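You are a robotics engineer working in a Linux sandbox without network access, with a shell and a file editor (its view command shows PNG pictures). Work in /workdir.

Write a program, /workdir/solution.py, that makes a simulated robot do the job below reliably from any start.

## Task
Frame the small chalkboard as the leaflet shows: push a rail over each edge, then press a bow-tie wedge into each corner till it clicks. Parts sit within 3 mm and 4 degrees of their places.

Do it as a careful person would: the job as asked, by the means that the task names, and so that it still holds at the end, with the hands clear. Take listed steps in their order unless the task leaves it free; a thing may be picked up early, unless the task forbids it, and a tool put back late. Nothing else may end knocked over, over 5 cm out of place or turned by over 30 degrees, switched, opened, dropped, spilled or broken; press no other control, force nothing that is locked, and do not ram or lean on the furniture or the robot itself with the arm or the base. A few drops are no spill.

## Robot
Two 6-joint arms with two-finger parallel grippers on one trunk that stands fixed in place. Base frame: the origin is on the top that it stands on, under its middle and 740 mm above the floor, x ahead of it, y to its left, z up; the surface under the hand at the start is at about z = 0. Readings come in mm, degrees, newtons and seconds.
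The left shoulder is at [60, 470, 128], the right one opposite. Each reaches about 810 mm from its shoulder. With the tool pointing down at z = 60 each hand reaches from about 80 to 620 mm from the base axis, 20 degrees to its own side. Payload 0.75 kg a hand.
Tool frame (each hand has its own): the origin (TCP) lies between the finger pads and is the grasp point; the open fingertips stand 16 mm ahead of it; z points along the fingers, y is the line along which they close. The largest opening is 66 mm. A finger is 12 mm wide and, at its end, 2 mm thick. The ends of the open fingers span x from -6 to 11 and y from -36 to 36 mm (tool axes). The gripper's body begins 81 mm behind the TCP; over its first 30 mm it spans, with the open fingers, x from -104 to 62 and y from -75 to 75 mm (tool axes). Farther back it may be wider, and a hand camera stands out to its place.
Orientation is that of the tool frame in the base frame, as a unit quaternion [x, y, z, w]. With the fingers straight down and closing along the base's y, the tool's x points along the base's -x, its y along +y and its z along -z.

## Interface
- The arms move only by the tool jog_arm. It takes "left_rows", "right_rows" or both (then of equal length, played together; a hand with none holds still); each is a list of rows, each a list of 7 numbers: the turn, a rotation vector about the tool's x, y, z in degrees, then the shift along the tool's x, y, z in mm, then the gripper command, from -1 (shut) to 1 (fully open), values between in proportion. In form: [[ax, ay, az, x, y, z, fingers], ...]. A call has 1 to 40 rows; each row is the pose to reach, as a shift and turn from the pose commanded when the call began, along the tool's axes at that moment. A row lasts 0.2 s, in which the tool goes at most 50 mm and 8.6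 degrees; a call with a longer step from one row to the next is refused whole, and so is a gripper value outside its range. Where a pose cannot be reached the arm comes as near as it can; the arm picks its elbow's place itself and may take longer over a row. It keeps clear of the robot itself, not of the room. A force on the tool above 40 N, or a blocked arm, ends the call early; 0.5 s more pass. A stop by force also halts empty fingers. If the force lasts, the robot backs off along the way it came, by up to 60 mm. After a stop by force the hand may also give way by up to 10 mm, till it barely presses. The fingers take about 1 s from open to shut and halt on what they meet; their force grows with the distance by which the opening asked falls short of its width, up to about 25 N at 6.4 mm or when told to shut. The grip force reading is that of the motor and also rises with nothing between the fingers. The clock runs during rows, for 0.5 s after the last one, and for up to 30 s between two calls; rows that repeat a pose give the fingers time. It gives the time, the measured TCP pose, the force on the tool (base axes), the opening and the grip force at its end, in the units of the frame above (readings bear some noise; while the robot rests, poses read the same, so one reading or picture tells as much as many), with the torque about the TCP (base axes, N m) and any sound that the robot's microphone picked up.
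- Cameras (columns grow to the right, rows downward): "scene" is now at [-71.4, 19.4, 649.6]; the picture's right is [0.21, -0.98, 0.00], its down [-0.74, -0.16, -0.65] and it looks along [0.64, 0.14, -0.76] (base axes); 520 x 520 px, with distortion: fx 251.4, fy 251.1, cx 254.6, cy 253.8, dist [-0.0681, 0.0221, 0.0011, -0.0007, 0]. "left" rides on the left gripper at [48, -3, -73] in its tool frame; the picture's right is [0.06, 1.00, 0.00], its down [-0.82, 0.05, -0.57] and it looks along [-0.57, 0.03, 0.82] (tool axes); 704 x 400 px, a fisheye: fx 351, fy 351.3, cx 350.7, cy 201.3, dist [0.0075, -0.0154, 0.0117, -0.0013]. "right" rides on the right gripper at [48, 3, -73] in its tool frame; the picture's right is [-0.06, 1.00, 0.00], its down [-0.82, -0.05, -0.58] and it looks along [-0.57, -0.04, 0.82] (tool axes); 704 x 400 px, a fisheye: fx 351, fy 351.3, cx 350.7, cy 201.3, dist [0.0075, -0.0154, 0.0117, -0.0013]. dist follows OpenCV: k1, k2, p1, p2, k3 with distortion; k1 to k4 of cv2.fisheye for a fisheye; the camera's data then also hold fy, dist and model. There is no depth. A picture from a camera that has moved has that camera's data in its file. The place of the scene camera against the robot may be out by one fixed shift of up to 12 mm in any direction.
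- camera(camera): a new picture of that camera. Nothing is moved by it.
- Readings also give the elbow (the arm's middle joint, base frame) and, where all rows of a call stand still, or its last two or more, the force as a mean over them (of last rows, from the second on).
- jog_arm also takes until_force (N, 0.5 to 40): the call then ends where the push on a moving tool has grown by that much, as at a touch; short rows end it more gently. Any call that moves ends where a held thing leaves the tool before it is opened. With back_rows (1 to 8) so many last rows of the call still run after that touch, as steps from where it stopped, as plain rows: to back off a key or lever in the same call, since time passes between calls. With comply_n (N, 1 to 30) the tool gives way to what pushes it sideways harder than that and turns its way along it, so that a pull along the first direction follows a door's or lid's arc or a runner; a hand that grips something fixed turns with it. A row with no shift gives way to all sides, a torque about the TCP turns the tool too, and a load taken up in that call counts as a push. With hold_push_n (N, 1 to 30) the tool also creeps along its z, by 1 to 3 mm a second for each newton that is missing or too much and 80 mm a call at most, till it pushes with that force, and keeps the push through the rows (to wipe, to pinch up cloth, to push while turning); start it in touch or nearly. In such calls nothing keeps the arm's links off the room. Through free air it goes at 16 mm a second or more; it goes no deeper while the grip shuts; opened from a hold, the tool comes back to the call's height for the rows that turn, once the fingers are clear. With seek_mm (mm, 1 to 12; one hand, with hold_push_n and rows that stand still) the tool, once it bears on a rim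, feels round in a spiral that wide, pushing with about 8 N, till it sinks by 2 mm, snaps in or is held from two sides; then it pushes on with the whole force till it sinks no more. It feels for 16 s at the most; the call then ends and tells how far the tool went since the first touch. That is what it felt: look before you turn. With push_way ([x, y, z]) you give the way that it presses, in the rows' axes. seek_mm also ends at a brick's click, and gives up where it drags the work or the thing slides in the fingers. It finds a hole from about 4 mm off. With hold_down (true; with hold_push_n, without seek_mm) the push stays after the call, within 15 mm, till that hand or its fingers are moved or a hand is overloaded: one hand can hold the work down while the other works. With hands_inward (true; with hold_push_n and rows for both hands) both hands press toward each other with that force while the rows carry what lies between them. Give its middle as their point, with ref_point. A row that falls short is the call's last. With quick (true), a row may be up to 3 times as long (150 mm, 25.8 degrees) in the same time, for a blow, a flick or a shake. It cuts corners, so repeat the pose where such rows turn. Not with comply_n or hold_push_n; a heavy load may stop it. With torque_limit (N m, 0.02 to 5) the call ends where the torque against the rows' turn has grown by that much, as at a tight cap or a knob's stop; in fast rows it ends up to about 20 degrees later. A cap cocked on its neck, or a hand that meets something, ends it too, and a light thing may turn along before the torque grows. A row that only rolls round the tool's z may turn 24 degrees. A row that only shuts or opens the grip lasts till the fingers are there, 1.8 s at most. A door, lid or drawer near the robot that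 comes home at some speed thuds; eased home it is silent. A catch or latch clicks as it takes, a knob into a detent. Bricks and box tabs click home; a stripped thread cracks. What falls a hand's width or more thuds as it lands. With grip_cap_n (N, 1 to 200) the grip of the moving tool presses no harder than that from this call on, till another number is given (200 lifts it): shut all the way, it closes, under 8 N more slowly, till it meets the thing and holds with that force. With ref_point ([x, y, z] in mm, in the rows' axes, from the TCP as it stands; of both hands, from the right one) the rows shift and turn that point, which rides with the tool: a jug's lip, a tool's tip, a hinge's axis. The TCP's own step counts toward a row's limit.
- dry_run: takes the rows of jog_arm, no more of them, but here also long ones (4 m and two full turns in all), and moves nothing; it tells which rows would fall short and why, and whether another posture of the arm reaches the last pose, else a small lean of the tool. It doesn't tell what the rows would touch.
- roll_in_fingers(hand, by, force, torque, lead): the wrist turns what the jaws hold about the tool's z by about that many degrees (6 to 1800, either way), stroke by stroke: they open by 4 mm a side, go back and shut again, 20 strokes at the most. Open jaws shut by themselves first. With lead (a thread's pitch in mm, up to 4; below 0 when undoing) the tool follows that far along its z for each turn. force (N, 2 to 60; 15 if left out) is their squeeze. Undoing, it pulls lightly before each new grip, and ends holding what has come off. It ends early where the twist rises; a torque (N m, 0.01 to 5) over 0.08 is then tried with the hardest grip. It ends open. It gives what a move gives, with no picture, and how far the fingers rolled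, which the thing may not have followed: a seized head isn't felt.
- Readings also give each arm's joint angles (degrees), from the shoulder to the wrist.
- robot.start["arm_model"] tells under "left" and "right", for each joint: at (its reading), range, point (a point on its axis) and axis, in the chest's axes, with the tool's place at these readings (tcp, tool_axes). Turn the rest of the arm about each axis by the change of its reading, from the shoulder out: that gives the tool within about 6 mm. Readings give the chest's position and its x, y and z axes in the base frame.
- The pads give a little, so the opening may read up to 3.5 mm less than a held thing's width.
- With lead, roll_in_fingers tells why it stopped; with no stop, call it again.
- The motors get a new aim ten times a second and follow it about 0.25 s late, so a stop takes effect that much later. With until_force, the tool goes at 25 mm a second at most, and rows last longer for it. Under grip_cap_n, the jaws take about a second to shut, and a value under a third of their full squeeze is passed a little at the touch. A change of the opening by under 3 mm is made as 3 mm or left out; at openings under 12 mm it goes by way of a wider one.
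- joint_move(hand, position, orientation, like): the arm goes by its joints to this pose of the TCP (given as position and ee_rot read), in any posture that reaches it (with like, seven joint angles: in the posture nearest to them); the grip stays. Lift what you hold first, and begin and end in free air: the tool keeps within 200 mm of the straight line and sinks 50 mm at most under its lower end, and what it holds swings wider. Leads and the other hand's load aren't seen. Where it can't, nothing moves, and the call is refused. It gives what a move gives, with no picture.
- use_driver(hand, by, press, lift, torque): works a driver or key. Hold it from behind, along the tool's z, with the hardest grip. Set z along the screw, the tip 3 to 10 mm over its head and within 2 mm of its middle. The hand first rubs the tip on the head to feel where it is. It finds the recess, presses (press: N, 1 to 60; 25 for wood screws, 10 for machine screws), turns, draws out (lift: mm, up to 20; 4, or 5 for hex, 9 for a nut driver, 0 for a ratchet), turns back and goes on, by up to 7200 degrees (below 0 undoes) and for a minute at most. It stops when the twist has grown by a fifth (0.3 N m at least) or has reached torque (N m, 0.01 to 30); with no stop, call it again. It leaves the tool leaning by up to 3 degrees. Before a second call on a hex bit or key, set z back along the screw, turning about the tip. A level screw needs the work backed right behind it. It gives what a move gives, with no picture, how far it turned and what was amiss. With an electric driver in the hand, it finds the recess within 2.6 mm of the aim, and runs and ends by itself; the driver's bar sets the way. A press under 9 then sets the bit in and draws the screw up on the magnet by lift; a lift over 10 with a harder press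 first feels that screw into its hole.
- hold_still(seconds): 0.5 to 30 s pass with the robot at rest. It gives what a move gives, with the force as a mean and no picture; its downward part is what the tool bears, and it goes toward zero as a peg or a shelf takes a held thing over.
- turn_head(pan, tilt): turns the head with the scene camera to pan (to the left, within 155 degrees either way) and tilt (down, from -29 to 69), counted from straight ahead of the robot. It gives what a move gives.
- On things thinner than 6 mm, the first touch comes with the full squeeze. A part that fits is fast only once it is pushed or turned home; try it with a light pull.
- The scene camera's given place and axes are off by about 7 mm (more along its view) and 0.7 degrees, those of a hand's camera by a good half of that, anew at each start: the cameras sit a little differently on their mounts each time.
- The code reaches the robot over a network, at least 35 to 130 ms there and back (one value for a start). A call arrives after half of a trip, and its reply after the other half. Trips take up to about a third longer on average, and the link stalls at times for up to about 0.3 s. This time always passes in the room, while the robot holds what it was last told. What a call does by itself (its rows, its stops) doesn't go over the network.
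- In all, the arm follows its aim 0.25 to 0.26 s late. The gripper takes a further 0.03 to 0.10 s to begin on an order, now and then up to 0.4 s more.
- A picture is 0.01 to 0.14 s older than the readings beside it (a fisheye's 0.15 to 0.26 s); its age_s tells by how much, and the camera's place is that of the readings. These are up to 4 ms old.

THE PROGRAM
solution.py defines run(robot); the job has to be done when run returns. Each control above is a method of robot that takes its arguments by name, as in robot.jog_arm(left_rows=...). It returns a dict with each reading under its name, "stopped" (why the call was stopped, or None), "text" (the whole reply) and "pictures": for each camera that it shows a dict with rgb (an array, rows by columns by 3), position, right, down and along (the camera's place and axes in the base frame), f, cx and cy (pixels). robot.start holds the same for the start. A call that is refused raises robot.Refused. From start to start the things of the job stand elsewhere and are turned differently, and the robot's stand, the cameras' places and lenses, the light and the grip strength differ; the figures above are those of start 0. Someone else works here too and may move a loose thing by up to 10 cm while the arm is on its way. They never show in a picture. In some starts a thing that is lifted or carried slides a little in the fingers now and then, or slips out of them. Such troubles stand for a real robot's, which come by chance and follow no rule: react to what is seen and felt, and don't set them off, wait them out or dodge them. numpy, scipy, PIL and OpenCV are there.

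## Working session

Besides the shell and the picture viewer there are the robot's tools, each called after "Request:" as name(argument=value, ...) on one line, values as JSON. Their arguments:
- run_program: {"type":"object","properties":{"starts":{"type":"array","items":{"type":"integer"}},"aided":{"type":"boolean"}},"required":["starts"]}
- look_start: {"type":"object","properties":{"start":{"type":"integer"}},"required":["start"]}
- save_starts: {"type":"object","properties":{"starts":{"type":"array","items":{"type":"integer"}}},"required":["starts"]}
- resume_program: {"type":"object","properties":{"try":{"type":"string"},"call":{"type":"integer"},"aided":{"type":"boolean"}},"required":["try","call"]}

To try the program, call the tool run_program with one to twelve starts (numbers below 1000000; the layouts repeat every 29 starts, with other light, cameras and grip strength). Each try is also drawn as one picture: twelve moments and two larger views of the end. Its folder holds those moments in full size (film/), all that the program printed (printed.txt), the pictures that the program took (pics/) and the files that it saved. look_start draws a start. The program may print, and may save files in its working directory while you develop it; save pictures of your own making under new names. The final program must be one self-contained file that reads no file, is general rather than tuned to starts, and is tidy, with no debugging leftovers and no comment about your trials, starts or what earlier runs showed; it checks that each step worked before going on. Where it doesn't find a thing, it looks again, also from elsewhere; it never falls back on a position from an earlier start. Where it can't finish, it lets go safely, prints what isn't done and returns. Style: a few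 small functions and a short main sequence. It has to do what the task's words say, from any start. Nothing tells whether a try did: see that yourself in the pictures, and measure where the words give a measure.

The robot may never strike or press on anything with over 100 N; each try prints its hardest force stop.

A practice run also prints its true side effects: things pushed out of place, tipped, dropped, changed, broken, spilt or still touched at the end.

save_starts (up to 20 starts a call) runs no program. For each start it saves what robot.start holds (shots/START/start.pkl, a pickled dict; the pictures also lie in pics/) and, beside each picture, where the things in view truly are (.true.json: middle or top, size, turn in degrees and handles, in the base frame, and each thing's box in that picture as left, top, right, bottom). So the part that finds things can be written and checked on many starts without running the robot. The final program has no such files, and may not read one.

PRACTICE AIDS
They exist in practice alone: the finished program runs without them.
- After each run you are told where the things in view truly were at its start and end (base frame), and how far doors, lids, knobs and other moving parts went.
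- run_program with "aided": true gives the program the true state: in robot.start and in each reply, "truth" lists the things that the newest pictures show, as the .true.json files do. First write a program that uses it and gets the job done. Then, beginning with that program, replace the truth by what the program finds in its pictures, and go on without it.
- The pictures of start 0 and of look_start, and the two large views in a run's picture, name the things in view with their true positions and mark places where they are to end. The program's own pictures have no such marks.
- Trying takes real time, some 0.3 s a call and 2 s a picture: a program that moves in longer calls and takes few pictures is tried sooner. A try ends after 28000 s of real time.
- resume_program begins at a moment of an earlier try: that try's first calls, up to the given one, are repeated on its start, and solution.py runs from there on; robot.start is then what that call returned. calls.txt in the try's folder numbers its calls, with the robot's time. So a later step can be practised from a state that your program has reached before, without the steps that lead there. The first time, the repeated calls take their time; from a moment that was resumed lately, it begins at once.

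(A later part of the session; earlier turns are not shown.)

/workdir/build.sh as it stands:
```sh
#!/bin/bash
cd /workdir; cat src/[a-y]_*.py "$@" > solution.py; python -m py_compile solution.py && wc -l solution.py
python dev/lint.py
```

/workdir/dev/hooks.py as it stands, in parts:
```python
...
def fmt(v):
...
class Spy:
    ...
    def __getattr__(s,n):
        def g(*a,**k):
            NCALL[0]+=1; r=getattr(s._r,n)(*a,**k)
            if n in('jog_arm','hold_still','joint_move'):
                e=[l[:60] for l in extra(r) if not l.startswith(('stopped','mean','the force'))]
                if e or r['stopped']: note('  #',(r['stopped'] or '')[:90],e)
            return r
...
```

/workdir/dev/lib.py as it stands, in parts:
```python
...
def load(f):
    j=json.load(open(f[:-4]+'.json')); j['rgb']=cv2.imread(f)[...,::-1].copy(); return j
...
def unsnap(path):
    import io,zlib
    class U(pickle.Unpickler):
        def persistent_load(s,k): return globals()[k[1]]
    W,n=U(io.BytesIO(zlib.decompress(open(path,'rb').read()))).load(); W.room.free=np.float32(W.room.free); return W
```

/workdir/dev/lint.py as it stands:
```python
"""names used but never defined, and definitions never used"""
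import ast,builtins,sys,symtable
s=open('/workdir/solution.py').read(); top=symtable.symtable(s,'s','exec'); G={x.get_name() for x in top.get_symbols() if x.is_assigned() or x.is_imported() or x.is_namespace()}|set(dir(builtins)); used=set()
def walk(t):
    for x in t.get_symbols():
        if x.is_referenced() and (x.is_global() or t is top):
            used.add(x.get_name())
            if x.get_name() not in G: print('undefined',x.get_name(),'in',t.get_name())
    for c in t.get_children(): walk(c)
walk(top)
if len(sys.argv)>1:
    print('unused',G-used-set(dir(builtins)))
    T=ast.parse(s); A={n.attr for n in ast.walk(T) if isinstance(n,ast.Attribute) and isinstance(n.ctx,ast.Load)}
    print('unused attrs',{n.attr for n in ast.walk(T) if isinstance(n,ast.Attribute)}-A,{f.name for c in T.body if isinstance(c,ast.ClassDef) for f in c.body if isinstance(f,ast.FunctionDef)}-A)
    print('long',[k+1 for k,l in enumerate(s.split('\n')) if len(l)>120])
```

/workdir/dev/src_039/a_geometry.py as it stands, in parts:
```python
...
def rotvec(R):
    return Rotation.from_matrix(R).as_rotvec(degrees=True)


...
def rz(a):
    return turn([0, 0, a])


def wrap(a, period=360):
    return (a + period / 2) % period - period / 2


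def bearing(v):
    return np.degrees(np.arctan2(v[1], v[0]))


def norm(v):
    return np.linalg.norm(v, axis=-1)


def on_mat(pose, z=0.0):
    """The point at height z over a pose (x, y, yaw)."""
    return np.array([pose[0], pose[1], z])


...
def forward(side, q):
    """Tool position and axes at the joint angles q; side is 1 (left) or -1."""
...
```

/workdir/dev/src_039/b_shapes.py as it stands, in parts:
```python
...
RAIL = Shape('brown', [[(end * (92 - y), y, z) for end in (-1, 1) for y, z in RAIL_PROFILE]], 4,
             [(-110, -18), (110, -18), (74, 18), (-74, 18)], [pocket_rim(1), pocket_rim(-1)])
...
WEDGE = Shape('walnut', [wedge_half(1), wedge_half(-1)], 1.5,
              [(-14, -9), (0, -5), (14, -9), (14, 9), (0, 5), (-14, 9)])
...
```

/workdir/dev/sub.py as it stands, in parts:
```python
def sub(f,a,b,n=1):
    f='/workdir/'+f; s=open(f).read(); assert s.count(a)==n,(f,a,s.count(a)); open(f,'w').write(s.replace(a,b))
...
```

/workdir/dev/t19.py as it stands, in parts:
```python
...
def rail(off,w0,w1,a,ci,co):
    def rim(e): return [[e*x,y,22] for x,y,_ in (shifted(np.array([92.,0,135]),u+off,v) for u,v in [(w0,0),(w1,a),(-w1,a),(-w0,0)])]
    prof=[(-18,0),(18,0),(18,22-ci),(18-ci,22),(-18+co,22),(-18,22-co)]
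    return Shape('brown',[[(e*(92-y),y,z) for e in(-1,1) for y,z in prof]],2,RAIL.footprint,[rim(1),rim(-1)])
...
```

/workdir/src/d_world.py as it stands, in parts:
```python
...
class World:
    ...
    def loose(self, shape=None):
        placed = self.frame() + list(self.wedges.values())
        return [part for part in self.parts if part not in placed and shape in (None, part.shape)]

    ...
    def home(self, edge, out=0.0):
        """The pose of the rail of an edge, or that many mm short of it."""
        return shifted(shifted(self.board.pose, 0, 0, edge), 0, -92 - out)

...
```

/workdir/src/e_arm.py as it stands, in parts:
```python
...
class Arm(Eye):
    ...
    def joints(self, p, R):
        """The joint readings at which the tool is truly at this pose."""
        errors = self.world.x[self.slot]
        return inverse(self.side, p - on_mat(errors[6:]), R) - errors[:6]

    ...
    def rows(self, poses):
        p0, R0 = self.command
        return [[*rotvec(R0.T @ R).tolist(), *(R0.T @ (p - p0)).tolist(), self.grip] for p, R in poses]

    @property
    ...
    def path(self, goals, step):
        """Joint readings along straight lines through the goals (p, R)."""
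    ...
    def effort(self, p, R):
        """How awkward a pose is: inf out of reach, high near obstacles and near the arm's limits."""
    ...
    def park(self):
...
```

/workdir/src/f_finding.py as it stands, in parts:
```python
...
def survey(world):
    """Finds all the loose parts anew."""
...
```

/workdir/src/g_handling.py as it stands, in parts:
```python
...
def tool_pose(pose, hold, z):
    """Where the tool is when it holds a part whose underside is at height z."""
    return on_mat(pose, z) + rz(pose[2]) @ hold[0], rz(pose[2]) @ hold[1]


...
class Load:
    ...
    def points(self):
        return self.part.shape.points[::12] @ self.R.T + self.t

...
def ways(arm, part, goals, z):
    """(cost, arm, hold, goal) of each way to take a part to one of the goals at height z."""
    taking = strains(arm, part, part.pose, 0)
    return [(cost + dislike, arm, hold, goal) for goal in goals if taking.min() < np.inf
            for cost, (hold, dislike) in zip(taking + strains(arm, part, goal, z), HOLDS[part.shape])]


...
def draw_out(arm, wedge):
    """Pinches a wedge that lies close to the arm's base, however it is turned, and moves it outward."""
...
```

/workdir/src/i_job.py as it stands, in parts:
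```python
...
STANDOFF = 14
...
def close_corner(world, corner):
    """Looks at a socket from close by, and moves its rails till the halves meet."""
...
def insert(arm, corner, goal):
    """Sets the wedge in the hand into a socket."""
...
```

```bash
cd /workdir/dev; cat > t50.py <<'E'
from lib import *
for n in range(29):
    T={}
    for f in glob.glob(f'/workdir/shots/{n}/pics/*.true.json'):
        for t in json.load(open(f))['things']: T[(t['name'],tuple(t['centre']))]=t
    T=list(T.values())
    W=[(int(t['centre'][0]),int(t['centre'][1]),int(wrap(t['yaw']+45,180))) for t in T if t['name'].endswith('wedge')]
    R=[(int(t['centre'][0]),int(t['centre'][1]),int(t['yaw'])) for t in T if t['name'].endswith('frame rail')]
    B=[(int(t['centre'][0]),int(t['centre'][1])) for t in T if 'chalk' in t['name']]
    L=[(int(t['centre'][0]),int(t['centre'][1])) for t in T if t['name']=='frame leaflet']
    rib=[(int(t['centre'][0]),int(t['centre'][1])) for t in T if t['name']=='pumpkin rib']
    print(n,'B',*B,'L',*L,'W',*W,'| R',*R,'| rib',sorted(rib,key=lambda r:-r[1])[:1])
E
python t50.py
cat > t51.py <<'E'
from lib import *
import sys
ims=[]
for p in sys.argv[1:]:
    W=unsnap('/workdir/runs/'+p)
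    F=W.room.free
    h=(F<0).sum(0)*10
    im=cv2.applyColorMap(np.uint8(h*255/300),cv2.COLORMAP_JET)
    im=cv2.resize(im,None,fx=3,fy=3,interpolation=cv2.INTER_NEAREST)
    g=W.room.grid[0,0]
    for q in W.parts:
        for x in q.points(): cv2.circle(im,np.int32((x[:2]-g)/5*3+1),0,(255,255,255))
    ims.append(im)
cv2.imwrite('m1.png',np.hstack(ims))
E
python t51.py 048_start21/479.snap 048_start16/453.snap
```

```text
0 B (360, 125) L (605, 202) W (491, 461, 53) (444, 324, -11) (229, -227, -15) (399, -242, -5) | R (298, 423, 96) (296, -28, 172) (292, -134, 3) (245, 272, -3) | rib [(300, -349)]
1 B (360, 125) L (609, 154) W (388, 475, -27) (588, 485, 65) (183, -221, -42) (370, -202, -66) | R (368, 389, 2) (349, -31, 23) (522, -236, -177) (314, 313, -170) | rib [(365, -349)]
2 B (260, 125) L (498, 75) W (358, 429, 40) (222, 251, 89) (270, -272, 27) (381, -248, 12) | R (286, 368, 180) (194, -61, -3) (208, -151, 1) (260, 310, 180) | rib [(330, -349)]
3 B (310, 175) L (559, 192) W (202, 545, 40) (325, 490, 57) (190, 126, 26) (415, 60, -87) | R (323, 427, 176) (277, -23, -13) (409, -160, 161) (210, 320, -175) | rib [(380, -299)]
4 B (360, 125) L (600, 25) W (278, 420, 38) (336, 510, 46) (399, -222, -76) (174, -145, 50) | R (431, 413, 163) (362, -36, -9) (372, -115, -5) (346, 277, -164) | rib [(300, -349)]
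5 B L (599, 245) W (368, 586, 25) (511, 538, 21) (256, -181, -88) (532, -133, -77) | R (284, 459, -162) (221, 10, 160) (325, -97, -1) (341, 347, -9) | rib [(365, -299)]
6 B (260, 125) L (504, 115) W (405, 510, 83) (349, 265, 38) (486, -160, -59) (352, -3, 45) | R (363, 394, -15) (259, -80, 168) (207, -194, 14) (206, 300, 0) | rib [(330, -349)]
7 B (360, 125) L (619, 125) W (251, 501, -32) (528, 386, -25) (256, -196, -32) (300, -38, 80) | R (371, 390, -172) (488, 62, -89) (388, -133, 5) (150, 181, 163) | rib [(300, -349)]
8 B (360, 125) L (611, 131) W (222, 124, 50) (458, 264, -60) (486, -216, 64) (163, 49, 85) | R (437, 385, -180) (343, -78, 2) (296, -190, 29) (367, 329, -179) | rib [(365, -349)]
9 B L W (317, 242, -35) (111, 162, 79) (145, 78, -31) (319, -231, 40) | R (303, 445, -52) (256, -61, -3) (205, -130, 1) (260, 310, 180) | rib [(330, -349)]
10 B (360, 125) L (619, 125) W (310, 448, -31) (549, 482, 52) (468, -190, -85) (277, -222, 74) | R (349, 372, 179) (318, -7, 8) (267, -128, 21) (291, 273, 176) | rib [(300, -349)]
11 B (360, 125) L (594, 114) W (293, 425, 27) (222, 422, 83) (134, -201, -80) (420, -200, 33) | R (280, 339, -173) (303, -33, 163) (359, -126, -1) (267, 268, 1) | rib [(300, -349)]
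12 B (360, 125) L (609, 182) W (279, 495, 59) (525, 480, -12) (508, -205, 52) (343, -247, 67) | R (331, 423, 174) (309, -3, 3) (428, -98, -11) (142, 240, -148) | rib [(365, -349)]
13 B (360, 125) L (586, 185) W (182, 140, 45) (483, 462, -59) (287, -139, 26) (380, -205, 42) | R (313, 392, -167) (315, -24, 161) (446, -115, -1) (249, 302, 175) | rib [(365, -349)]
14 B (360, 125) L (602, 119) W (468, 353, 48) (191, 451, -52) (507, -139, 22) (361, -235, 67) | R (300, 372, -176) (373, -46, 2) (284, -119, -2) (298, 282, 177) | rib [(300, -349)]
15 B (310, 175) L (542, 194) W (367, 559, -21) (197, 513, -56) (460, -121, -72) (374, 22, 10) | R (292, 434, 0) (133, 138, 79) (185, -77, -27) (276, 352, 170) | rib [(380, -299)]
16 B (360, 125) L (611, 119) W (203, 447, -40) (424, 476, -37) (296, -222, -77) (566, -127, 52) | R (360, 380, 180) (323, -18, 174) (381, -121, -10) (380, 288, -21) | rib [(300, -349)]
17 B (360, 125) L (598, 184) W (179, 159, -63) (322, 446, 10) (530, -89, -47) (345, -277, 57) | R (327, 376, 177) (307, -3, -173) (338, -107, -16) (336, 318, -180) | rib [(365, -349)]
18 B (360, 125) L (591, 212) W (331, 474, -52) (451, 492, -42) (290, -221, -74) (228, 60, -70) | R (348, 401, -172) (297, -24, -4) (351, -112, 4) (279, 274, 173) | rib [(300, -349)]
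19 B (260, 125) L (518, 96) W (337, 492, -8) (379, 246, -11) (372, -216, -74) (241, -250, -7) | R (221, 284, -172) (177, -63, -1) (164, -160, 0) (112, 125, 96) | rib [(330, -349)]
20 B (310, 175) L (544, 127) W (279, 507, -25) (426, 504, 79) (488, -126, -70) (203, -174, 25) | R (314, 424, -179) (274, 14, -18) (318, -90, -5) (264, 347, -177) | rib [(315, -299)]
21 B (310, 125) L (569, 125) W (154, 371, 89) (349, 482, 50) (253, -214, 1) (317, -273, -79) | R (322, 368, 33) (339, -78, 1) (310, -130, 0) (345, -9, -171) | rib [(315, -349)]
22 B (360, 225) L (619, 225) W (415, 338, 50) (347, 360, -50) (227, -185, -55) (466, 70, -63) | R (381, 467, -164) (308, 56, -169) (291, -66, 179) (394, 615, -24) | rib [(365, -249)]
23 B (360, 125) L (593, 238) W (426, 279, -19) (367, 479, 31) (383, 7, 26) (213, -226, -18) | R (294, 386, -168) (372, -59, -3) (448, -156, 160) (269, 272, -173) | rib [(365, -349)]
24 B (360, 125) L (598, 68) W (181, 399, 49) (504, 503, -74) (241, -198, -72) (203, 44, 10) | R (402, 408, 3) (347, -66, 6) (360, -130, 0) (305, 270, -169) | rib [(300, -349)]
25 B L W (365, 487, -26) (540, 483, -24) (243, 23, 31) (237, 82, -33) | R (369, 396, -170) (312, -82, 168) (421, -188, -167) (377, 299, 172) | rib [(365, -349)]
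26 B (360, 125) L (609, 88) W (183, 436, -30) (504, 498, -1) (329, -10, 42) (462, -1, 61) | R (333, 382, 171) (350, -71, -2) (307, -173, 9) (312, 264, -177) | rib [(300, -349)]
27 B (360, 125) L (616, 110) W (395, 529, 42) (349, 272, 72) (568, -222, 58) (405, -45, 6) | R (313, 454, 170) (225, -17, 10) (425, -160, 4) (370, 354, -173) | rib [(300, -349)]
28 B (360, 125) L (600, 180) W (244, 170, 44) (186, 456, -60) (392, -5, -82) (436, -209, 56) | R (324, 372, 180) (353, -67, 3) (290, -166, -2) (370, 310, -179) | rib [(365, -349)]
```

View /workdir/dev/m1.png

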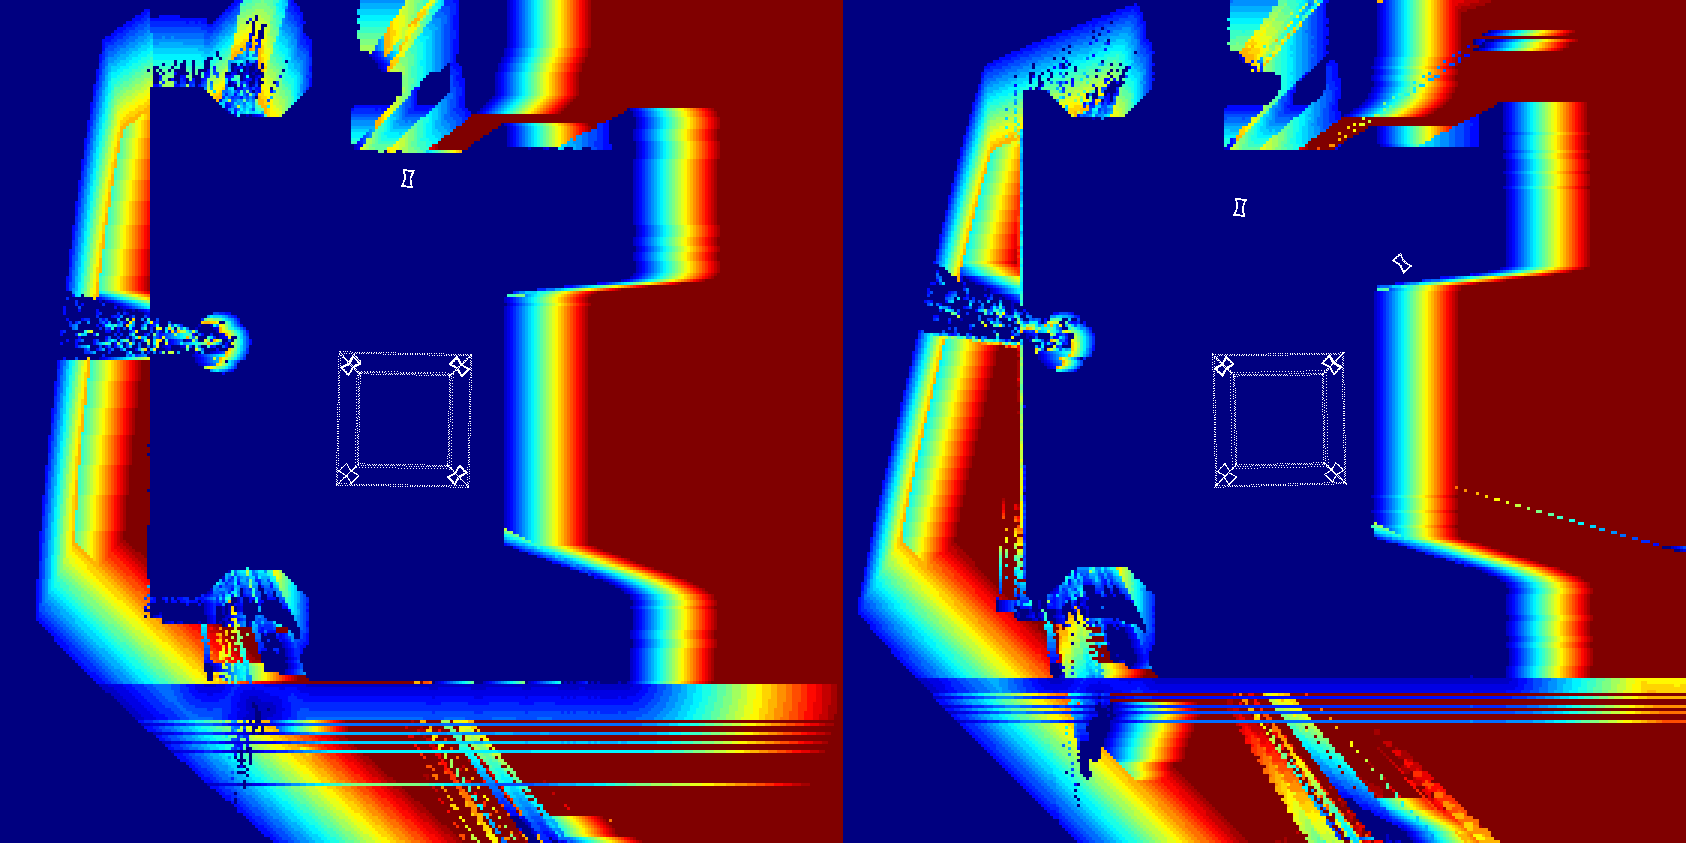

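```bash
cd /workdir; cat dev/mksnap.sh; dev/mksnap.sh runs/048_start15/191.snap; cat > dev/q.py <<'E'
def main(robot):
    W=unsnap(robot); A=W.left; rail=W.loose(RAIL)[0]; place=W.home(180,STANDOFF)
    for cost,arm,hold,goal in sorted(ways(A,rail,[place],0),key=lambda w:w[0]):
        for nm,pose in (('pick',rail.pose),('put',place)):
            p,R=tool_pose(pose,hold,0)
            if A.effort(p,R)==np.inf: print(nm,'inf',A.joints(p,R)); continue
            spare = 8 * rz(bearing(A.base - p))[:, 0]
            rows = A.rows([forward(A.side, q) for q in A.path([(p + spare, R)], 400)])
            print('%.1f'%cost,nm,fmt((p,R)),A.joints(p,R).round(),len(rows),robot.dry_run(left_rows=rows)['text'][:260].replace('\n',' '))
E
./build.sh dev/hooks.py dev/snap.py dev/q.py
```

```text
#!/bin/bash
echo "SNAP='$(base64 -w0 $1)'" > /workdir/dev/snap.py
1729 solution.py
undefined LAST in fit
undefined LAST in measure
undefined LAST in ms
undefined LAST in lm
```

Request:
resume_program(try="048_start15", call=191)

```text
start 15: the program ran to its end; ended at 311 s after 27 calls; force stops 0; side effects: none; picture: runs/049_start15/film.png
truly, at the start (base frame, mm): grooved frame rail middle [292.0, 434.0, 11.0], turned 0.0 degrees; grooved frame rail middle [133.0, 138.0, 11.0], turned 79.0 degrees; grooved frame rail middle [185.0, -77.0, 11.0], turned -27.0 degrees; grooved frame rail middle [276.0, 352.0, 11.0], turned 170.0 degrees; bow-tie wedge middle [367.0, 559.0, 7.0], turned 114.0 degrees; bow-tie wedge middle [197.0, 513.0, 7.0], turned -101.0 degrees; bow-tie wedge middle [460.0, -121.0, 7.0], turned 63.0 degrees; bow-tie wedge middle [374.0, 22.0, 7.0], turned 145.0 degrees; slotted oak stand middle [315.0, -485.0, 64.0], turned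 -90.0 degrees; pumpkin leaflet middle [569.0, -485.0, 133.0], turned -90.0 degrees; pumpkin rib middle [380.0, -299.0, 67.0], turned 90.0 degrees; pumpkin rib middle [315.0, -299.0, 67.0], turned 90.0 degrees; pumpkin rib middle [250.0, -299.0, 67.0], turned 90.0 degrees; small lettered chalkboard middle [310.0, 175.0, 8.0], turned -90.0 degrees; frame leaflet middle [542.0, 194.0, 133.0], turned -92.0 degrees
truly, at the end (base frame, mm): grooved frame rail middle [292.0, 434.0, 11.0], turned 0.0 degrees; grooved frame rail middle [218.0, 176.0, 11.0], turned -90.0 degrees; grooved frame rail middle [311.0, 85.0, 11.0], turned 0.0 degrees; grooved frame rail middle [403.0, 177.0, 11.0], turned 90.0 degrees; bow-tie wedge middle [367.0, 559.0, 7.0], turned 114.0 degrees; bow-tie wedge middle [197.0, 513.0, 7.0], turned -101.0 degrees; bow-tie wedge middle [460.0, -121.0, 7.0], turned 63.0 degrees; bow-tie wedge middle [206.0, -12.0, 7.0], turned 136.0 degrees; small lettered chalkboard middle [311.0, 177.0, 8.0], turned -90.0 degrees; frame leaflet middle [542.0, 194.0, 133.0], turned -92.0 degrees; pumpkin rib middle [250.0, -299.0, 67.0], turned 90.0 degrees; pumpkin rib middle [315.0, -299.0, 67.0], turned 90.0 degrees; pumpkin rib middle [380.0, -299.0, 67.0], turned 90.0 degrees; slotted oak stand middle [315.0, -485.0, 64.0], turned -90.0 degrees; pumpkin leaflet middle [569.0, -485.0, 133.0], turned -90.0 degrees
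y row is in reach
2.0 put [300.72 280.33  22.8 ]y179l-10s0 [  42.    2.  131.  -13.   42. -127.] 1 every row is in reach
2.0 pick [286.65 437.    24.19]y180l10s0 [   8.   -1.  135.   -0.   58. -169.] 2 every row is in reach
2.0 put [308.6  280.21  24.19]y-1l10s0 [ 41.   3. 130. -12.  42.  52.] 2 every row is in reach
4.0 pick [286.66 437.    24.9 ]y0l20s0 [ 12. -18. 155. -13.  26.  26.] 1 every row is in reach
4.0 put [308.59 280.21  24.9 ]y179l20s0 [  31.   17.  112.    9.   72. -151.] 2 every row is in reach
4.0 pick [296.85 437.    22.16]y0l-20s0 [  6.   7. 127.   1.  68.   9.] 1 every row is in reach
4.0 put [298.4  280.36  22.16]y179l-20s0 [  47.   -0.  137.  -30.   34. -107.] 1 every row is in reach
7.4 pick [298.91 437.    21.  ]y0l-30s0 [  6.  15. 120.   1.  78.   8.] 1 every row is in reach
7.4 put [296.34 280.39  21.  ]y179l-30s0 [ 53.  -1. 143. -55.  32. -79.] 1 every row is in reach
8.3 pick [281.47 437.    22.8 ]y180l-10s0 [  11.  -14.  149.   -5.   37. -163.] 2 every row is in reach
8.3 put [313.78 280.14  22.8 ]y-1l-10s0 [ 33.  12. 117.   4.  62.  33.] 2 every row is in reach
54.0 pick [284.01 437.    25.  ]y0l30s0 [ 16. -22. 162. -39.  16.  54.] 2 every row is in reach
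54.0 put [311.23 280.17  25.  ]y179l30s0 [  28.   23.  105.   12.   82. -154.] 2 every row is in reach
121.0 pick [279.15 437.    22.16]y180l-20s0 [  13.  -19.  156.  -14.   26. -153.] 2 left hand would fall short: row 2 (row 2: the arm would meet the robot's body; short by 19.0 mm and 7.0 degrees; no clear posture reaches the last pose from here; it does with the tool turned by [-11.0, 10.0, -3.0] degrees about the base axes)
121.0 put [316.1  280.1   22.16]y-1l-20s0 [ 30.  18. 110.   8.  72.  28.] 2 every row is in reach
455.9 pick [277.09 437.    21.  ]y180l-30s0 [  17.  -22.  164.  -43.   15. -121.] 1 left hand would fall short: row 1 (row 1: the arm would meet the robot's body; short by 42.0 mm and 13.0 degrees; no clear posture reaches the last pose from here; it does with the tool turned by [-20.0, 20.0, -10.0] degrees about the base axes)
455.9 put [318.16 280.07  21.  ]y-1l-30s0 [ 28.  24. 104.  12.  82.  25.] 1 every row is in reach
pick inf [   6.61    5.92  128.      0.6    68.17 -170.68]
inf put [305.91 280.25  24.9 ]y-1l20s0 [ 46.  -0. 136. -29.  35.  71.] 2 every row is in reach
pick inf [   5.9    12.98  121.3     1.25   77.8  -171.56]
inf put [303.26 280.29  25.  ]y-1l30s0 [ 52.  -1. 142. -54.  32.  98.] 2 every row is in reach
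cpu 0.4820053 calls 217 pics 0
```

```bash
cd /workdir; cat > dev/q.py <<'E'
def main(robot):
    W=unsnap(robot); A=W.left; rail=W.loose(RAIL)[0]; place=W.home(180,STANDOFF)
    print(A.reply['left_joint angles']); A.park(); print(A.reply['left_joint angles'],A.reply['text'][:300],A.width,A.q,A.aim,W.x[A.slot])
    for cost,arm,hold,goal in sorted(ways(A,rail,[place],0),key=lambda w:w[0])[:4]:
        for nm,pose in (('pick',rail.pose),('put',place)):
            p,R=tool_pose(pose,hold,0)
            spare = 8 * rz(bearing(A.base - p))[:, 0]
            rows = A.rows([forward(A.side, q) for q in A.path([(p + spare, R)], 400)])
            print('%.1f'%cost,nm,fmt((p,R)),A.joints(p,R).round(),len(rows),robot.dry_run(left_rows=rows)['text'][:300].replace('\n',' '))
E
./build.sh dev/hooks.py dev/snap.py dev/q.py >/dev/null; head -12 runs/049_start15/printed.txt | cut -c1-300
```

```text
0.0 pick [292.  437.   22.9]y0l0s0 [  9.  -6. 141.  -2.  48.  13.] 1 every row is in reach
0.0 put [303.25 280.29  22.9 ]y179l0s0 [  37.    6.  125.   -2.   51. -139.] 2 every row is in reach
0.0 pick [284.  437.   22.9]y180l0s0 [   9.   -7.  142.   -2.   48. -167.] 2 every row is in reach
0.0 put [311.25 280.17  22.9 ]y-1l0s0 [ 37.   7. 124.  -2.  51.  40.] 2 every row is in reach
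2.0 pick [289.35 437.    24.19]y0l10s0 [ 10. -12. 148.  -5.  37.  17.] 1 every row is in reach
2.0 put [305.9  280.25  24.19]y179l10s0 [  34.   11.  119.    4.   61. -147.] 2 every row is in reach
2.0 pick [294.53 437.    22.8 ]y0l-10s0 [  7.   1. 133.  -0.  58.  11.] 1 every row is in reach
2.0 put [300.72 280.33  22.8 ]y179l-10s0 [  42.    2.  131.  -13.   42. -127.] 1 every row is in reach
2.0 pick [286.65 437.    24.19]y180l10s0 [   8.   -1.  135.   -0.   58. -169.] 2 every row is in reach
2.0 put [308.6  280.21  24.19]y-1l10s0 [ 41.   3. 130. -12.  42.  52.] 2 every row is in reach
4.0 pick [286.66 437.    24.9 ]y0l20s0 [ 12. -18. 155. -13.  26.  26.] 1 every row is in reach
4.0 put [308.59 280.21  24.9 ]y179l20s0 [  31.   17.  112.    9.   72. -151.] 2 every row is in reach
```

Request:
resume_program(try="048_start15", call=191)

```text
start 15: the program ran to its end; ended at 315 s after 10 calls; force stops 0; side effects: none; picture: runs/050_start15/film.png
truly, at the start (base frame, mm): grooved frame rail middle [292.0, 434.0, 11.0], turned 0.0 degrees; grooved frame rail middle [133.0, 138.0, 11.0], turned 79.0 degrees; grooved frame rail middle [185.0, -77.0, 11.0], turned -27.0 degrees; grooved frame rail middle [276.0, 352.0, 11.0], turned 170.0 degrees; bow-tie wedge middle [367.0, 559.0, 7.0], turned 114.0 degrees; bow-tie wedge middle [197.0, 513.0, 7.0], turned -101.0 degrees; bow-tie wedge middle [460.0, -121.0, 7.0], turned 63.0 degrees; bow-tie wedge middle [374.0, 22.0, 7.0], turned 145.0 degrees; slotted oak stand middle [315.0, -485.0, 64.0], turned -90.0 degrees; pumpkin leaflet middle [569.0, -485.0, 133.0], turned -90.0 degrees; pumpkin rib middle [380.0, -299.0, 67.0], turned 90.0 degrees; pumpkin rib middle [315.0, -299.0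, 67.0], turned 90.0 degrees; pumpkin rib middle [250.0, -299.0, 67.0], turned 90.0 degrees; small lettered chalkboard middle [310.0, 175.0, 8.0], turned -90.0 degrees; frame leaflet middle [542.0, 194.0, 133.0], turned -92.0 degrees
truly, at the end (base frame, mm): grooved frame rail middle [292.0, 434.0, 11.0], turned 0.0 degrees; grooved frame rail middle [218.0, 176.0, 11.0], turned -90.0 degrees; grooved frame rail middle [311.0, 85.0, 11.0], turned 0.0 degrees; grooved frame rail middle [403.0, 177.0, 11.0], turned 90.0 degrees; bow-tie wedge middle [367.0, 559.0, 7.0], turned 114.0 degrees; bow-tie wedge middle [197.0, 513.0, 7.0], turned -101.0 degrees; bow-tie wedge middle [460.0, -121.0, 7.0], turned 63.0 degrees; bow-tie wedge middle [206.0, -12.0, 7.0], turned 136.0 degrees; pumpkin rib middle [250.0, -299.0, 67.0], turned 90.0 degrees; pumpkin rib middle [315.0, -299.0, 67.0], turned 90.0 degrees; pumpkin rib middle [380.0, -299.0, 67.0], turned 90.0 degrees; slotted oak stand middle [315.0, -485.0, 64.0], turned -90.0 degrees; lantern roof middle [235.0, 722.0, 34.0], turned -88.0 degrees; pumpkin leaflet middle [569.0, -485.0, 133.0], turned -90.0 degrees; small lettered chalkboard middle [311.0, 177.0, 8.0], turned -90.0 degrees; grooved corner post middle [260.0, 850.0, 70.0], turned 0.0 degrees
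[36.8, 19.5, 0.0, 92.6, 6.6, 64.6, -53.6]
[-3.1, -29.3, 0.0, 106.2, -1.5, 105.5, 1.2] time_s: 314.0
left_position: [248.6, 485.2, 287.4]
left_ee_rot: [-0.042, 0.999, 0.012, -0.021]
left_ft_force: [2.0, -1.2, 2.7]
left_moment: [0.04, 0.12, 0.04]
left_gripper_width: 43.3
left_finger_force: 0.2
left_joint angles: [-3.1, -29.3, 0.0, 106.2, -1.5, 105.5, 1.2]
left_elbow: [-35.0, 464.8, 419 43.3 [ -3.12 -29.26 106.15  -1.46 105.5    1.33] [ -2.36 -29.06 105.89  -1.82 105.65   1.86] [ 0.53 -0.05 -0.05  2.06 -2.12 -3.69 -6.32  5.08 -4.54  2.17  1.16 -0.13  0.54  0.13]
0.0 pick [292.  437.   22.9]y0l0s0 [  9.  -6. 141.  -2.  48.  13.] 1 every row is in reach
0.0 put [303.25 280.29  22.9 ]y179l0s0 [  37.    6.  125.   -2.   51. -139.] 2 left hand would fall short: row 2 (row 2: joint 6 at its end (1 is at the shoulder); short by 27.0 mm and 43.0 degrees; another posture of the arm reaches the last pose)
0.0 pick [284.  437.   22.9]y180l0s0 [   9.   -7.  142.   -2.   48. -167.] 3 left hand would fall short: row 3 (row 3: joint 6 at its end (1 is at the shoulder); short by 5.0 mm and 17.0 degrees; another posture of the arm reaches the last pose)
0.0 put [311.25 280.17  22.9 ]y-1l0s0 [ 37.   7. 124.  -2.  51.  40.] 1 every row is in reach
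2.0 pick [289.35 437.    24.19]y0l10s0 [ 10. -12. 148.  -5.  37.  17.] 1 every row is in reach
2.0 put [305.9  280.25  24.19]y179l10s0 [  34.   11.  119.    4.   61. -147.] 2 left hand would fall short: row 2 (row 2: joint 6 at its end (1 is at the shoulder); short by 24.0 mm and 39.0 degrees; another posture of the arm reaches the last pose)
2.0 pick [294.53 437.    22.8 ]y0l-10s0 [  7.   1. 133.  -0.  58.  11.] 1 every row is in reach
2.0 put [300.72 280.33  22.8 ]y179l-10s0 [  42.    2.  131.  -13.   42. -127.] 2 left hand would fall short: row 2 (row 2: joint 6 at its end (1 is at the shoulder); short by 29.0 mm and 46.0 degrees; another posture of the arm reaches the last pose)
cpu 0.34249814 calls 200 pics 0
```

```bash
cd /workdir; cp -r src dev/src_048; cat > /tmp/e.py <<'E'
import sys; sys.path.insert(0,'dev')
from sub import *
sub('src/e_arm.py','''        p0, R0 = self.command
        return [[*rotvec(R0.T @ R).tolist(), *(R0.T @ (p - p0)).tolist(), self.grip] for p, R in poses]
''','''        """Rows for a series of poses. Past half a turn, the rotation vector keeps its direction."""
        (p0, R0), spin, rows = self.command, np.zeros(3), []
        for p, R in poses:
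            short = rotvec(R0.T @ R)
            spin = min(short, short * (1 - 360 / (norm(short) + 1e-9)), key=lambda vector: norm(vector - spin))
            rows.append([*spin.tolist(), *(R0.T @ (p - p0)).tolist(), self.grip])
        return rows
''')
sub('dev/hooks.py',"(r['stopped'] or '')[:90]","(r['stopped'] or '')[:330]")
E
python /tmp/e.py; ./build.sh dev/hooks.py dev/snap.py dev/q.py >/dev/null
```

```text
(no output)
```

Request:
resume_program(try="048_start15", call=191)

```text
start 15: the program ran to its end; ended at 315 s after 10 calls; force stops 0; side effects: none; picture: runs/051_start15/film.png
truly, at the start (base frame, mm): grooved frame rail middle [292.0, 434.0, 11.0], turned 0.0 degrees; grooved frame rail middle [133.0, 138.0, 11.0], turned 79.0 degrees; grooved frame rail middle [185.0, -77.0, 11.0], turned -27.0 degrees; grooved frame rail middle [276.0, 352.0, 11.0], turned 170.0 degrees; bow-tie wedge middle [367.0, 559.0, 7.0], turned 114.0 degrees; bow-tie wedge middle [197.0, 513.0, 7.0], turned -101.0 degrees; bow-tie wedge middle [460.0, -121.0, 7.0], turned 63.0 degrees; bow-tie wedge middle [374.0, 22.0, 7.0], turned 145.0 degrees; slotted oak stand middle [315.0, -485.0, 64.0], turned -90.0 degrees; pumpkin leaflet middle [569.0, -485.0, 133.0], turned -90.0 degrees; pumpkin rib middle [380.0, -299.0, 67.0], turned 90.0 degrees; pumpkin rib middle [315.0, -299.0, 67.0], turned 90.0 degrees; pumpkin rib middle [250.0, -299.0, 67.0], turned 90.0 degrees; small lettered chalkboard middle [310.0, 175.0, 8.0], turned -90.0 degrees; frame leaflet middle [542.0, 194.0, 133.0], turned -92.0 degrees
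truly, at the end (base frame, mm): grooved frame rail middle [292.0, 434.0, 11.0], turned 0.0 degrees; grooved frame rail middle [218.0, 176.0, 11.0], turned -90.0 degrees; grooved frame rail middle [311.0, 85.0, 11.0], turned 0.0 degrees; grooved frame rail middle [403.0, 177.0, 11.0], turned 90.0 degrees; bow-tie wedge middle [367.0, 559.0, 7.0], turned 114.0 degrees; bow-tie wedge middle [197.0, 513.0, 7.0], turned -101.0 degrees; bow-tie wedge middle [460.0, -121.0, 7.0], turned 63.0 degrees; bow-tie wedge middle [206.0, -12.0, 7.0], turned 136.0 degrees; pumpkin rib middle [250.0, -299.0, 67.0], turned 90.0 degrees; pumpkin rib middle [315.0, -299.0, 67.0], turned 90.0 degrees; pumpkin rib middle [380.0, -299.0, 67.0], turned 90.0 degrees; slotted oak stand middle [315.0, -485.0, 64.0], turned -90.0 degrees; lantern roof middle [235.0, 722.0, 34.0], turned -88.0 degrees; pumpkin leaflet middle [569.0, -485.0, 133.0], turned -90.0 degrees; small lettered chalkboard middle [311.0, 177.0, 8.0], turned -90.0 degrees; grooved corner post middle [260.0, 850.0, 70.0], turned 0.0 degrees
[36.8, 19.5, 0.0, 92.6, 6.6, 64.6, -53.6]
[-3.3, -29.5, 0.0, 106.3, -1.3, 105.5, 1.2] time_s: 314.0
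left_position: [247.7, 485.2, 287.5]
left_ee_rot: [-0.043, 0.999, 0.011, -0.021]
left_ft_force: [0.1, -0.5, 0.9]
left_moment: [0.04, 0.08, 0.03]
left_gripper_width: 43.3
left_finger_force: 0.2
left_joint angles: [-3.3, -29.5, 0.0, 106.3, -1.3, 105.5, 1.2]
left_elbow: [-36.0, 463.8, 419 43.3 [ -3.26 -29.42 106.23  -1.34 105.57   1.34] [ -2.36 -29.12 105.93  -1.78 105.68   1.87] [ 0.53 -0.05 -0.05  2.06 -2.12 -3.69 -6.32  5.08 -4.54  2.17  1.16 -0.13  0.54  0.13]
0.0 pick [292.  437.   22.9]y0l0s0 [  9.  -6. 141.  -2.  48.  13.] 1 every row is in reach
0.0 put [303.25 280.29  22.9 ]y179l0s0 [  37.    6.  125.   -2.   51. -139.] 2 every row is in reach
0.0 pick [284.  437.   22.9]y180l0s0 [   9.   -7.  142.   -2.   48. -167.] 3 every row is in reach
0.0 put [311.25 280.17  22.9 ]y-1l0s0 [ 37.   7. 124.  -2.  51.  40.] 1 every row is in reach
2.0 pick [289.35 437.    24.19]y0l10s0 [ 10. -12. 148.  -5.  37.  17.] 1 every row is in reach
2.0 put [305.9  280.25  24.19]y179l10s0 [  34.   11.  119.    4.   61. -147.] 2 every row is in reach
2.0 pick [294.53 437.    22.8 ]y0l-10s0 [  7.   1. 133.  -0.  58.  11.] 1 every row is in reach
2.0 put [300.72 280.33  22.8 ]y179l-10s0 [  42.    2.  131.  -13.   42. -127.] 2 every row is in reach
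cpu 0.46901558 calls 200 pics 0
```

```bash
cd /workdir; cat runs/051_start15/printed.txt | tail -9 | cut -c1-200; dev/mksnap.sh runs/048_start26/335.snap; cat > dev/q.py <<'E'
def main(robot):
    W=unsnap(robot); close_corner(W,270); survey(W)
    w=min(W.loose(WEDGE),key=lambda p:norm(on_mat(p.pose)-W.left.base)); draw_out(W.left,w)
E
./build.sh dev/hooks.py dev/snap.py dev/q.py >/dev/null
```

```text
0.0 pick [292.  437.   22.9]y0l0s0 [  9.  -6. 141.  -2.  48.  13.] 1 every row is in reach
0.0 put [303.25 280.29  22.9 ]y179l0s0 [  37.    6.  125.   -2.   51. -139.] 2 every row is in reach
0.0 pick [284.  437.   22.9]y180l0s0 [   9.   -7.  142.   -2.   48. -167.] 3 every row is in reach
0.0 put [311.25 280.17  22.9 ]y-1l0s0 [ 37.   7. 124.  -2.  51.  40.] 1 every row is in reach
2.0 pick [289.35 437.    24.19]y0l10s0 [ 10. -12. 148.  -5.  37.  17.] 1 every row is in reach
2.0 put [305.9  280.25  24.19]y179l10s0 [  34.   11.  119.    4.   61. -147.] 2 every row is in reach
2.0 pick [294.53 437.    22.8 ]y0l-10s0 [  7.   1. 133.  -0.  58.  11.] 1 every row is in reach
2.0 put [300.72 280.33  22.8 ]y179l-10s0 [  42.    2.  131.  -13.   42. -127.] 2 every row is in reach
cpu 0.46901558 calls 200 pics 0
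```

Request:
resume_program(try="048_start26", call=335)

```text
start 26: the program ran to its end; ended at 649 s after 22 calls; force stops 0; side effects: none; picture: runs/052_start26/film.png
truly, at the start (base frame, mm): grooved frame rail middle [333.0, 382.0, 11.0], turned 171.0 degrees; grooved frame rail middle [350.0, -71.0, 11.0], turned -2.0 degrees; grooved frame rail middle [307.0, -173.0, 11.0], turned 9.0 degrees; grooved frame rail middle [312.0, 264.0, 11.0], turned -177.0 degrees; bow-tie wedge middle [183.0, 436.0, 7.0], turned -75.0 degrees; bow-tie wedge middle [504.0, 498.0, 7.0], turned 134.0 degrees; bow-tie wedge middle [329.0, -10.0, 7.0], turned 177.0 degrees; bow-tie wedge middle [462.0, -1.0, 7.0], turned -164.0 degrees; small lettered chalkboard middle [360.0, 125.0, 8.0], turned -90.0 degrees; frame leaflet middle [609.0, 88.0, 133.0], turned -88.0 degrees; pumpkin rib middle [300.0, -349.0, 67.0], turned 90.0 degrees; lantern roof middle [285.0, 672.0, 34.0], turned -88.0 degrees; pumpkin rib middle [365.0, -349.0, 67.0], turned 90.0 degrees; pumpkin rib middle [430.0, -349.0, 67.0], turned 90.0 degrees; grooved corner post middle [380.0, 800.0, 70.0], turned 90.0 degrees; grooved corner post middle [310.0, 800.0, 70.0], turned 0.0 degrees
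truly, at the end (base frame, mm): grooved frame rail middle [360.0, 216.0, 11.0], turned 180.0 degrees; grooved frame rail middle [452.0, 124.0, 11.0], turned 90.0 degrees; grooved frame rail middle [360.0, 31.0, 11.0], turned 0.0 degrees; grooved frame rail middle [267.0, 125.0, 11.0], turned -90.0 degrees; bow-tie wedge middle [299.0, 374.0, 7.0], turned -72.0 degrees; bow-tie wedge middle [504.0, 498.0, 7.0], turned 134.0 degrees; bow-tie wedge middle [205.0, -42.0, 7.0], turned 135.0 degrees; bow-tie wedge middle [171.0, 21.0, 7.0], turned 134.0 degrees; pumpkin rib middle [300.0, -349.0, 67.0], turned 90.0 degrees; pumpkin rib middle [365.0, -349.0, 67.0], turned 90.0 degrees; small lettered chalkboard middle [360.0, 123.0, 8.0], turned -91.0 degrees; pumpkin rib middle [430.0, -349.0, 67.0], turned 90.0 degrees; slotted oak stand middle [365.0, -535.0, 64.0], turned -90.0 degrees; lantern roof middle [285.0, 672.0, 34.0], turned -88.0 degrees; frame leaflet middle [609.0, 88.0, 133.0], turned -88.0 degrees; carrying ring middle [150.0, 730.0, 24.0], turned -60.0 degrees
cpu 2.290248099 calls 357 pics 3
```

```bash
cd /workdir; cut -c1-420 runs/052_start26/trace.txt | tail -22
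```

```text
335  close_corner  270
340       gaps [-1.11  0.65  0.03] [-0.44 -0.53  0.2 ] [ 0.   -0.05 -0.02] [-0.66  0.71 -0.21] share 1.00
340  survey 
343    board 0.49 [6. 0.] 0.3
343   -> B[353.84 124.31  -0.26] R[261.33 124.86 -90.14] R[353.43  31.34  -0.17] R[445.96 123.75  89.63] R[354.53 216.28 179.65] W[198.33 -42.28  -0.31] W[495. 488. 168.] W[165.77  20.18  -0.68] W[180. 428. 156.] 0.9s
343  draw_out left W[180. 428. 156.]
345    look left W[180. 428. 156.]
346      measure True [0.81 0.79] W[176.86 434.67 149.82] jit 0.02 0.01
346     -> True 0.2s
346    grasp left [187.31 431.51  20.  ] y-17l-30s0 23
347      . move True z 40.0 miss [-1.03 -0.77  0.27] [-0.23  0.12 -0.21] F [ 2.1 -0.5 -2. ]
348      . move True z 20.0 miss [-0.02 -0.4  -0.29] [-0.04 -0.27  0.01] F [1.2 0.8 2.7]
352    set_down left [304.07 367.78  20.  ] y-23l-30s0
353      . move True z 47.0 miss [-0.21 -0.27  0.  ] [ 0.07 -0.24  0.2 ] F [ 2.5 -0.7 -1.2]
354      . move True z 19.0 miss [ 0.02 -0.45  0.66] [ 0.05 -0.23  0.25] F [ 1.4 -0.7  7.7]
354      release left
356    look left W[294.2  372.36 144.24]
357      measure True [0.89 0.73] W[292.49 372.53 153.42] jit 0.08 0.04
357     -> True 0.2s
```

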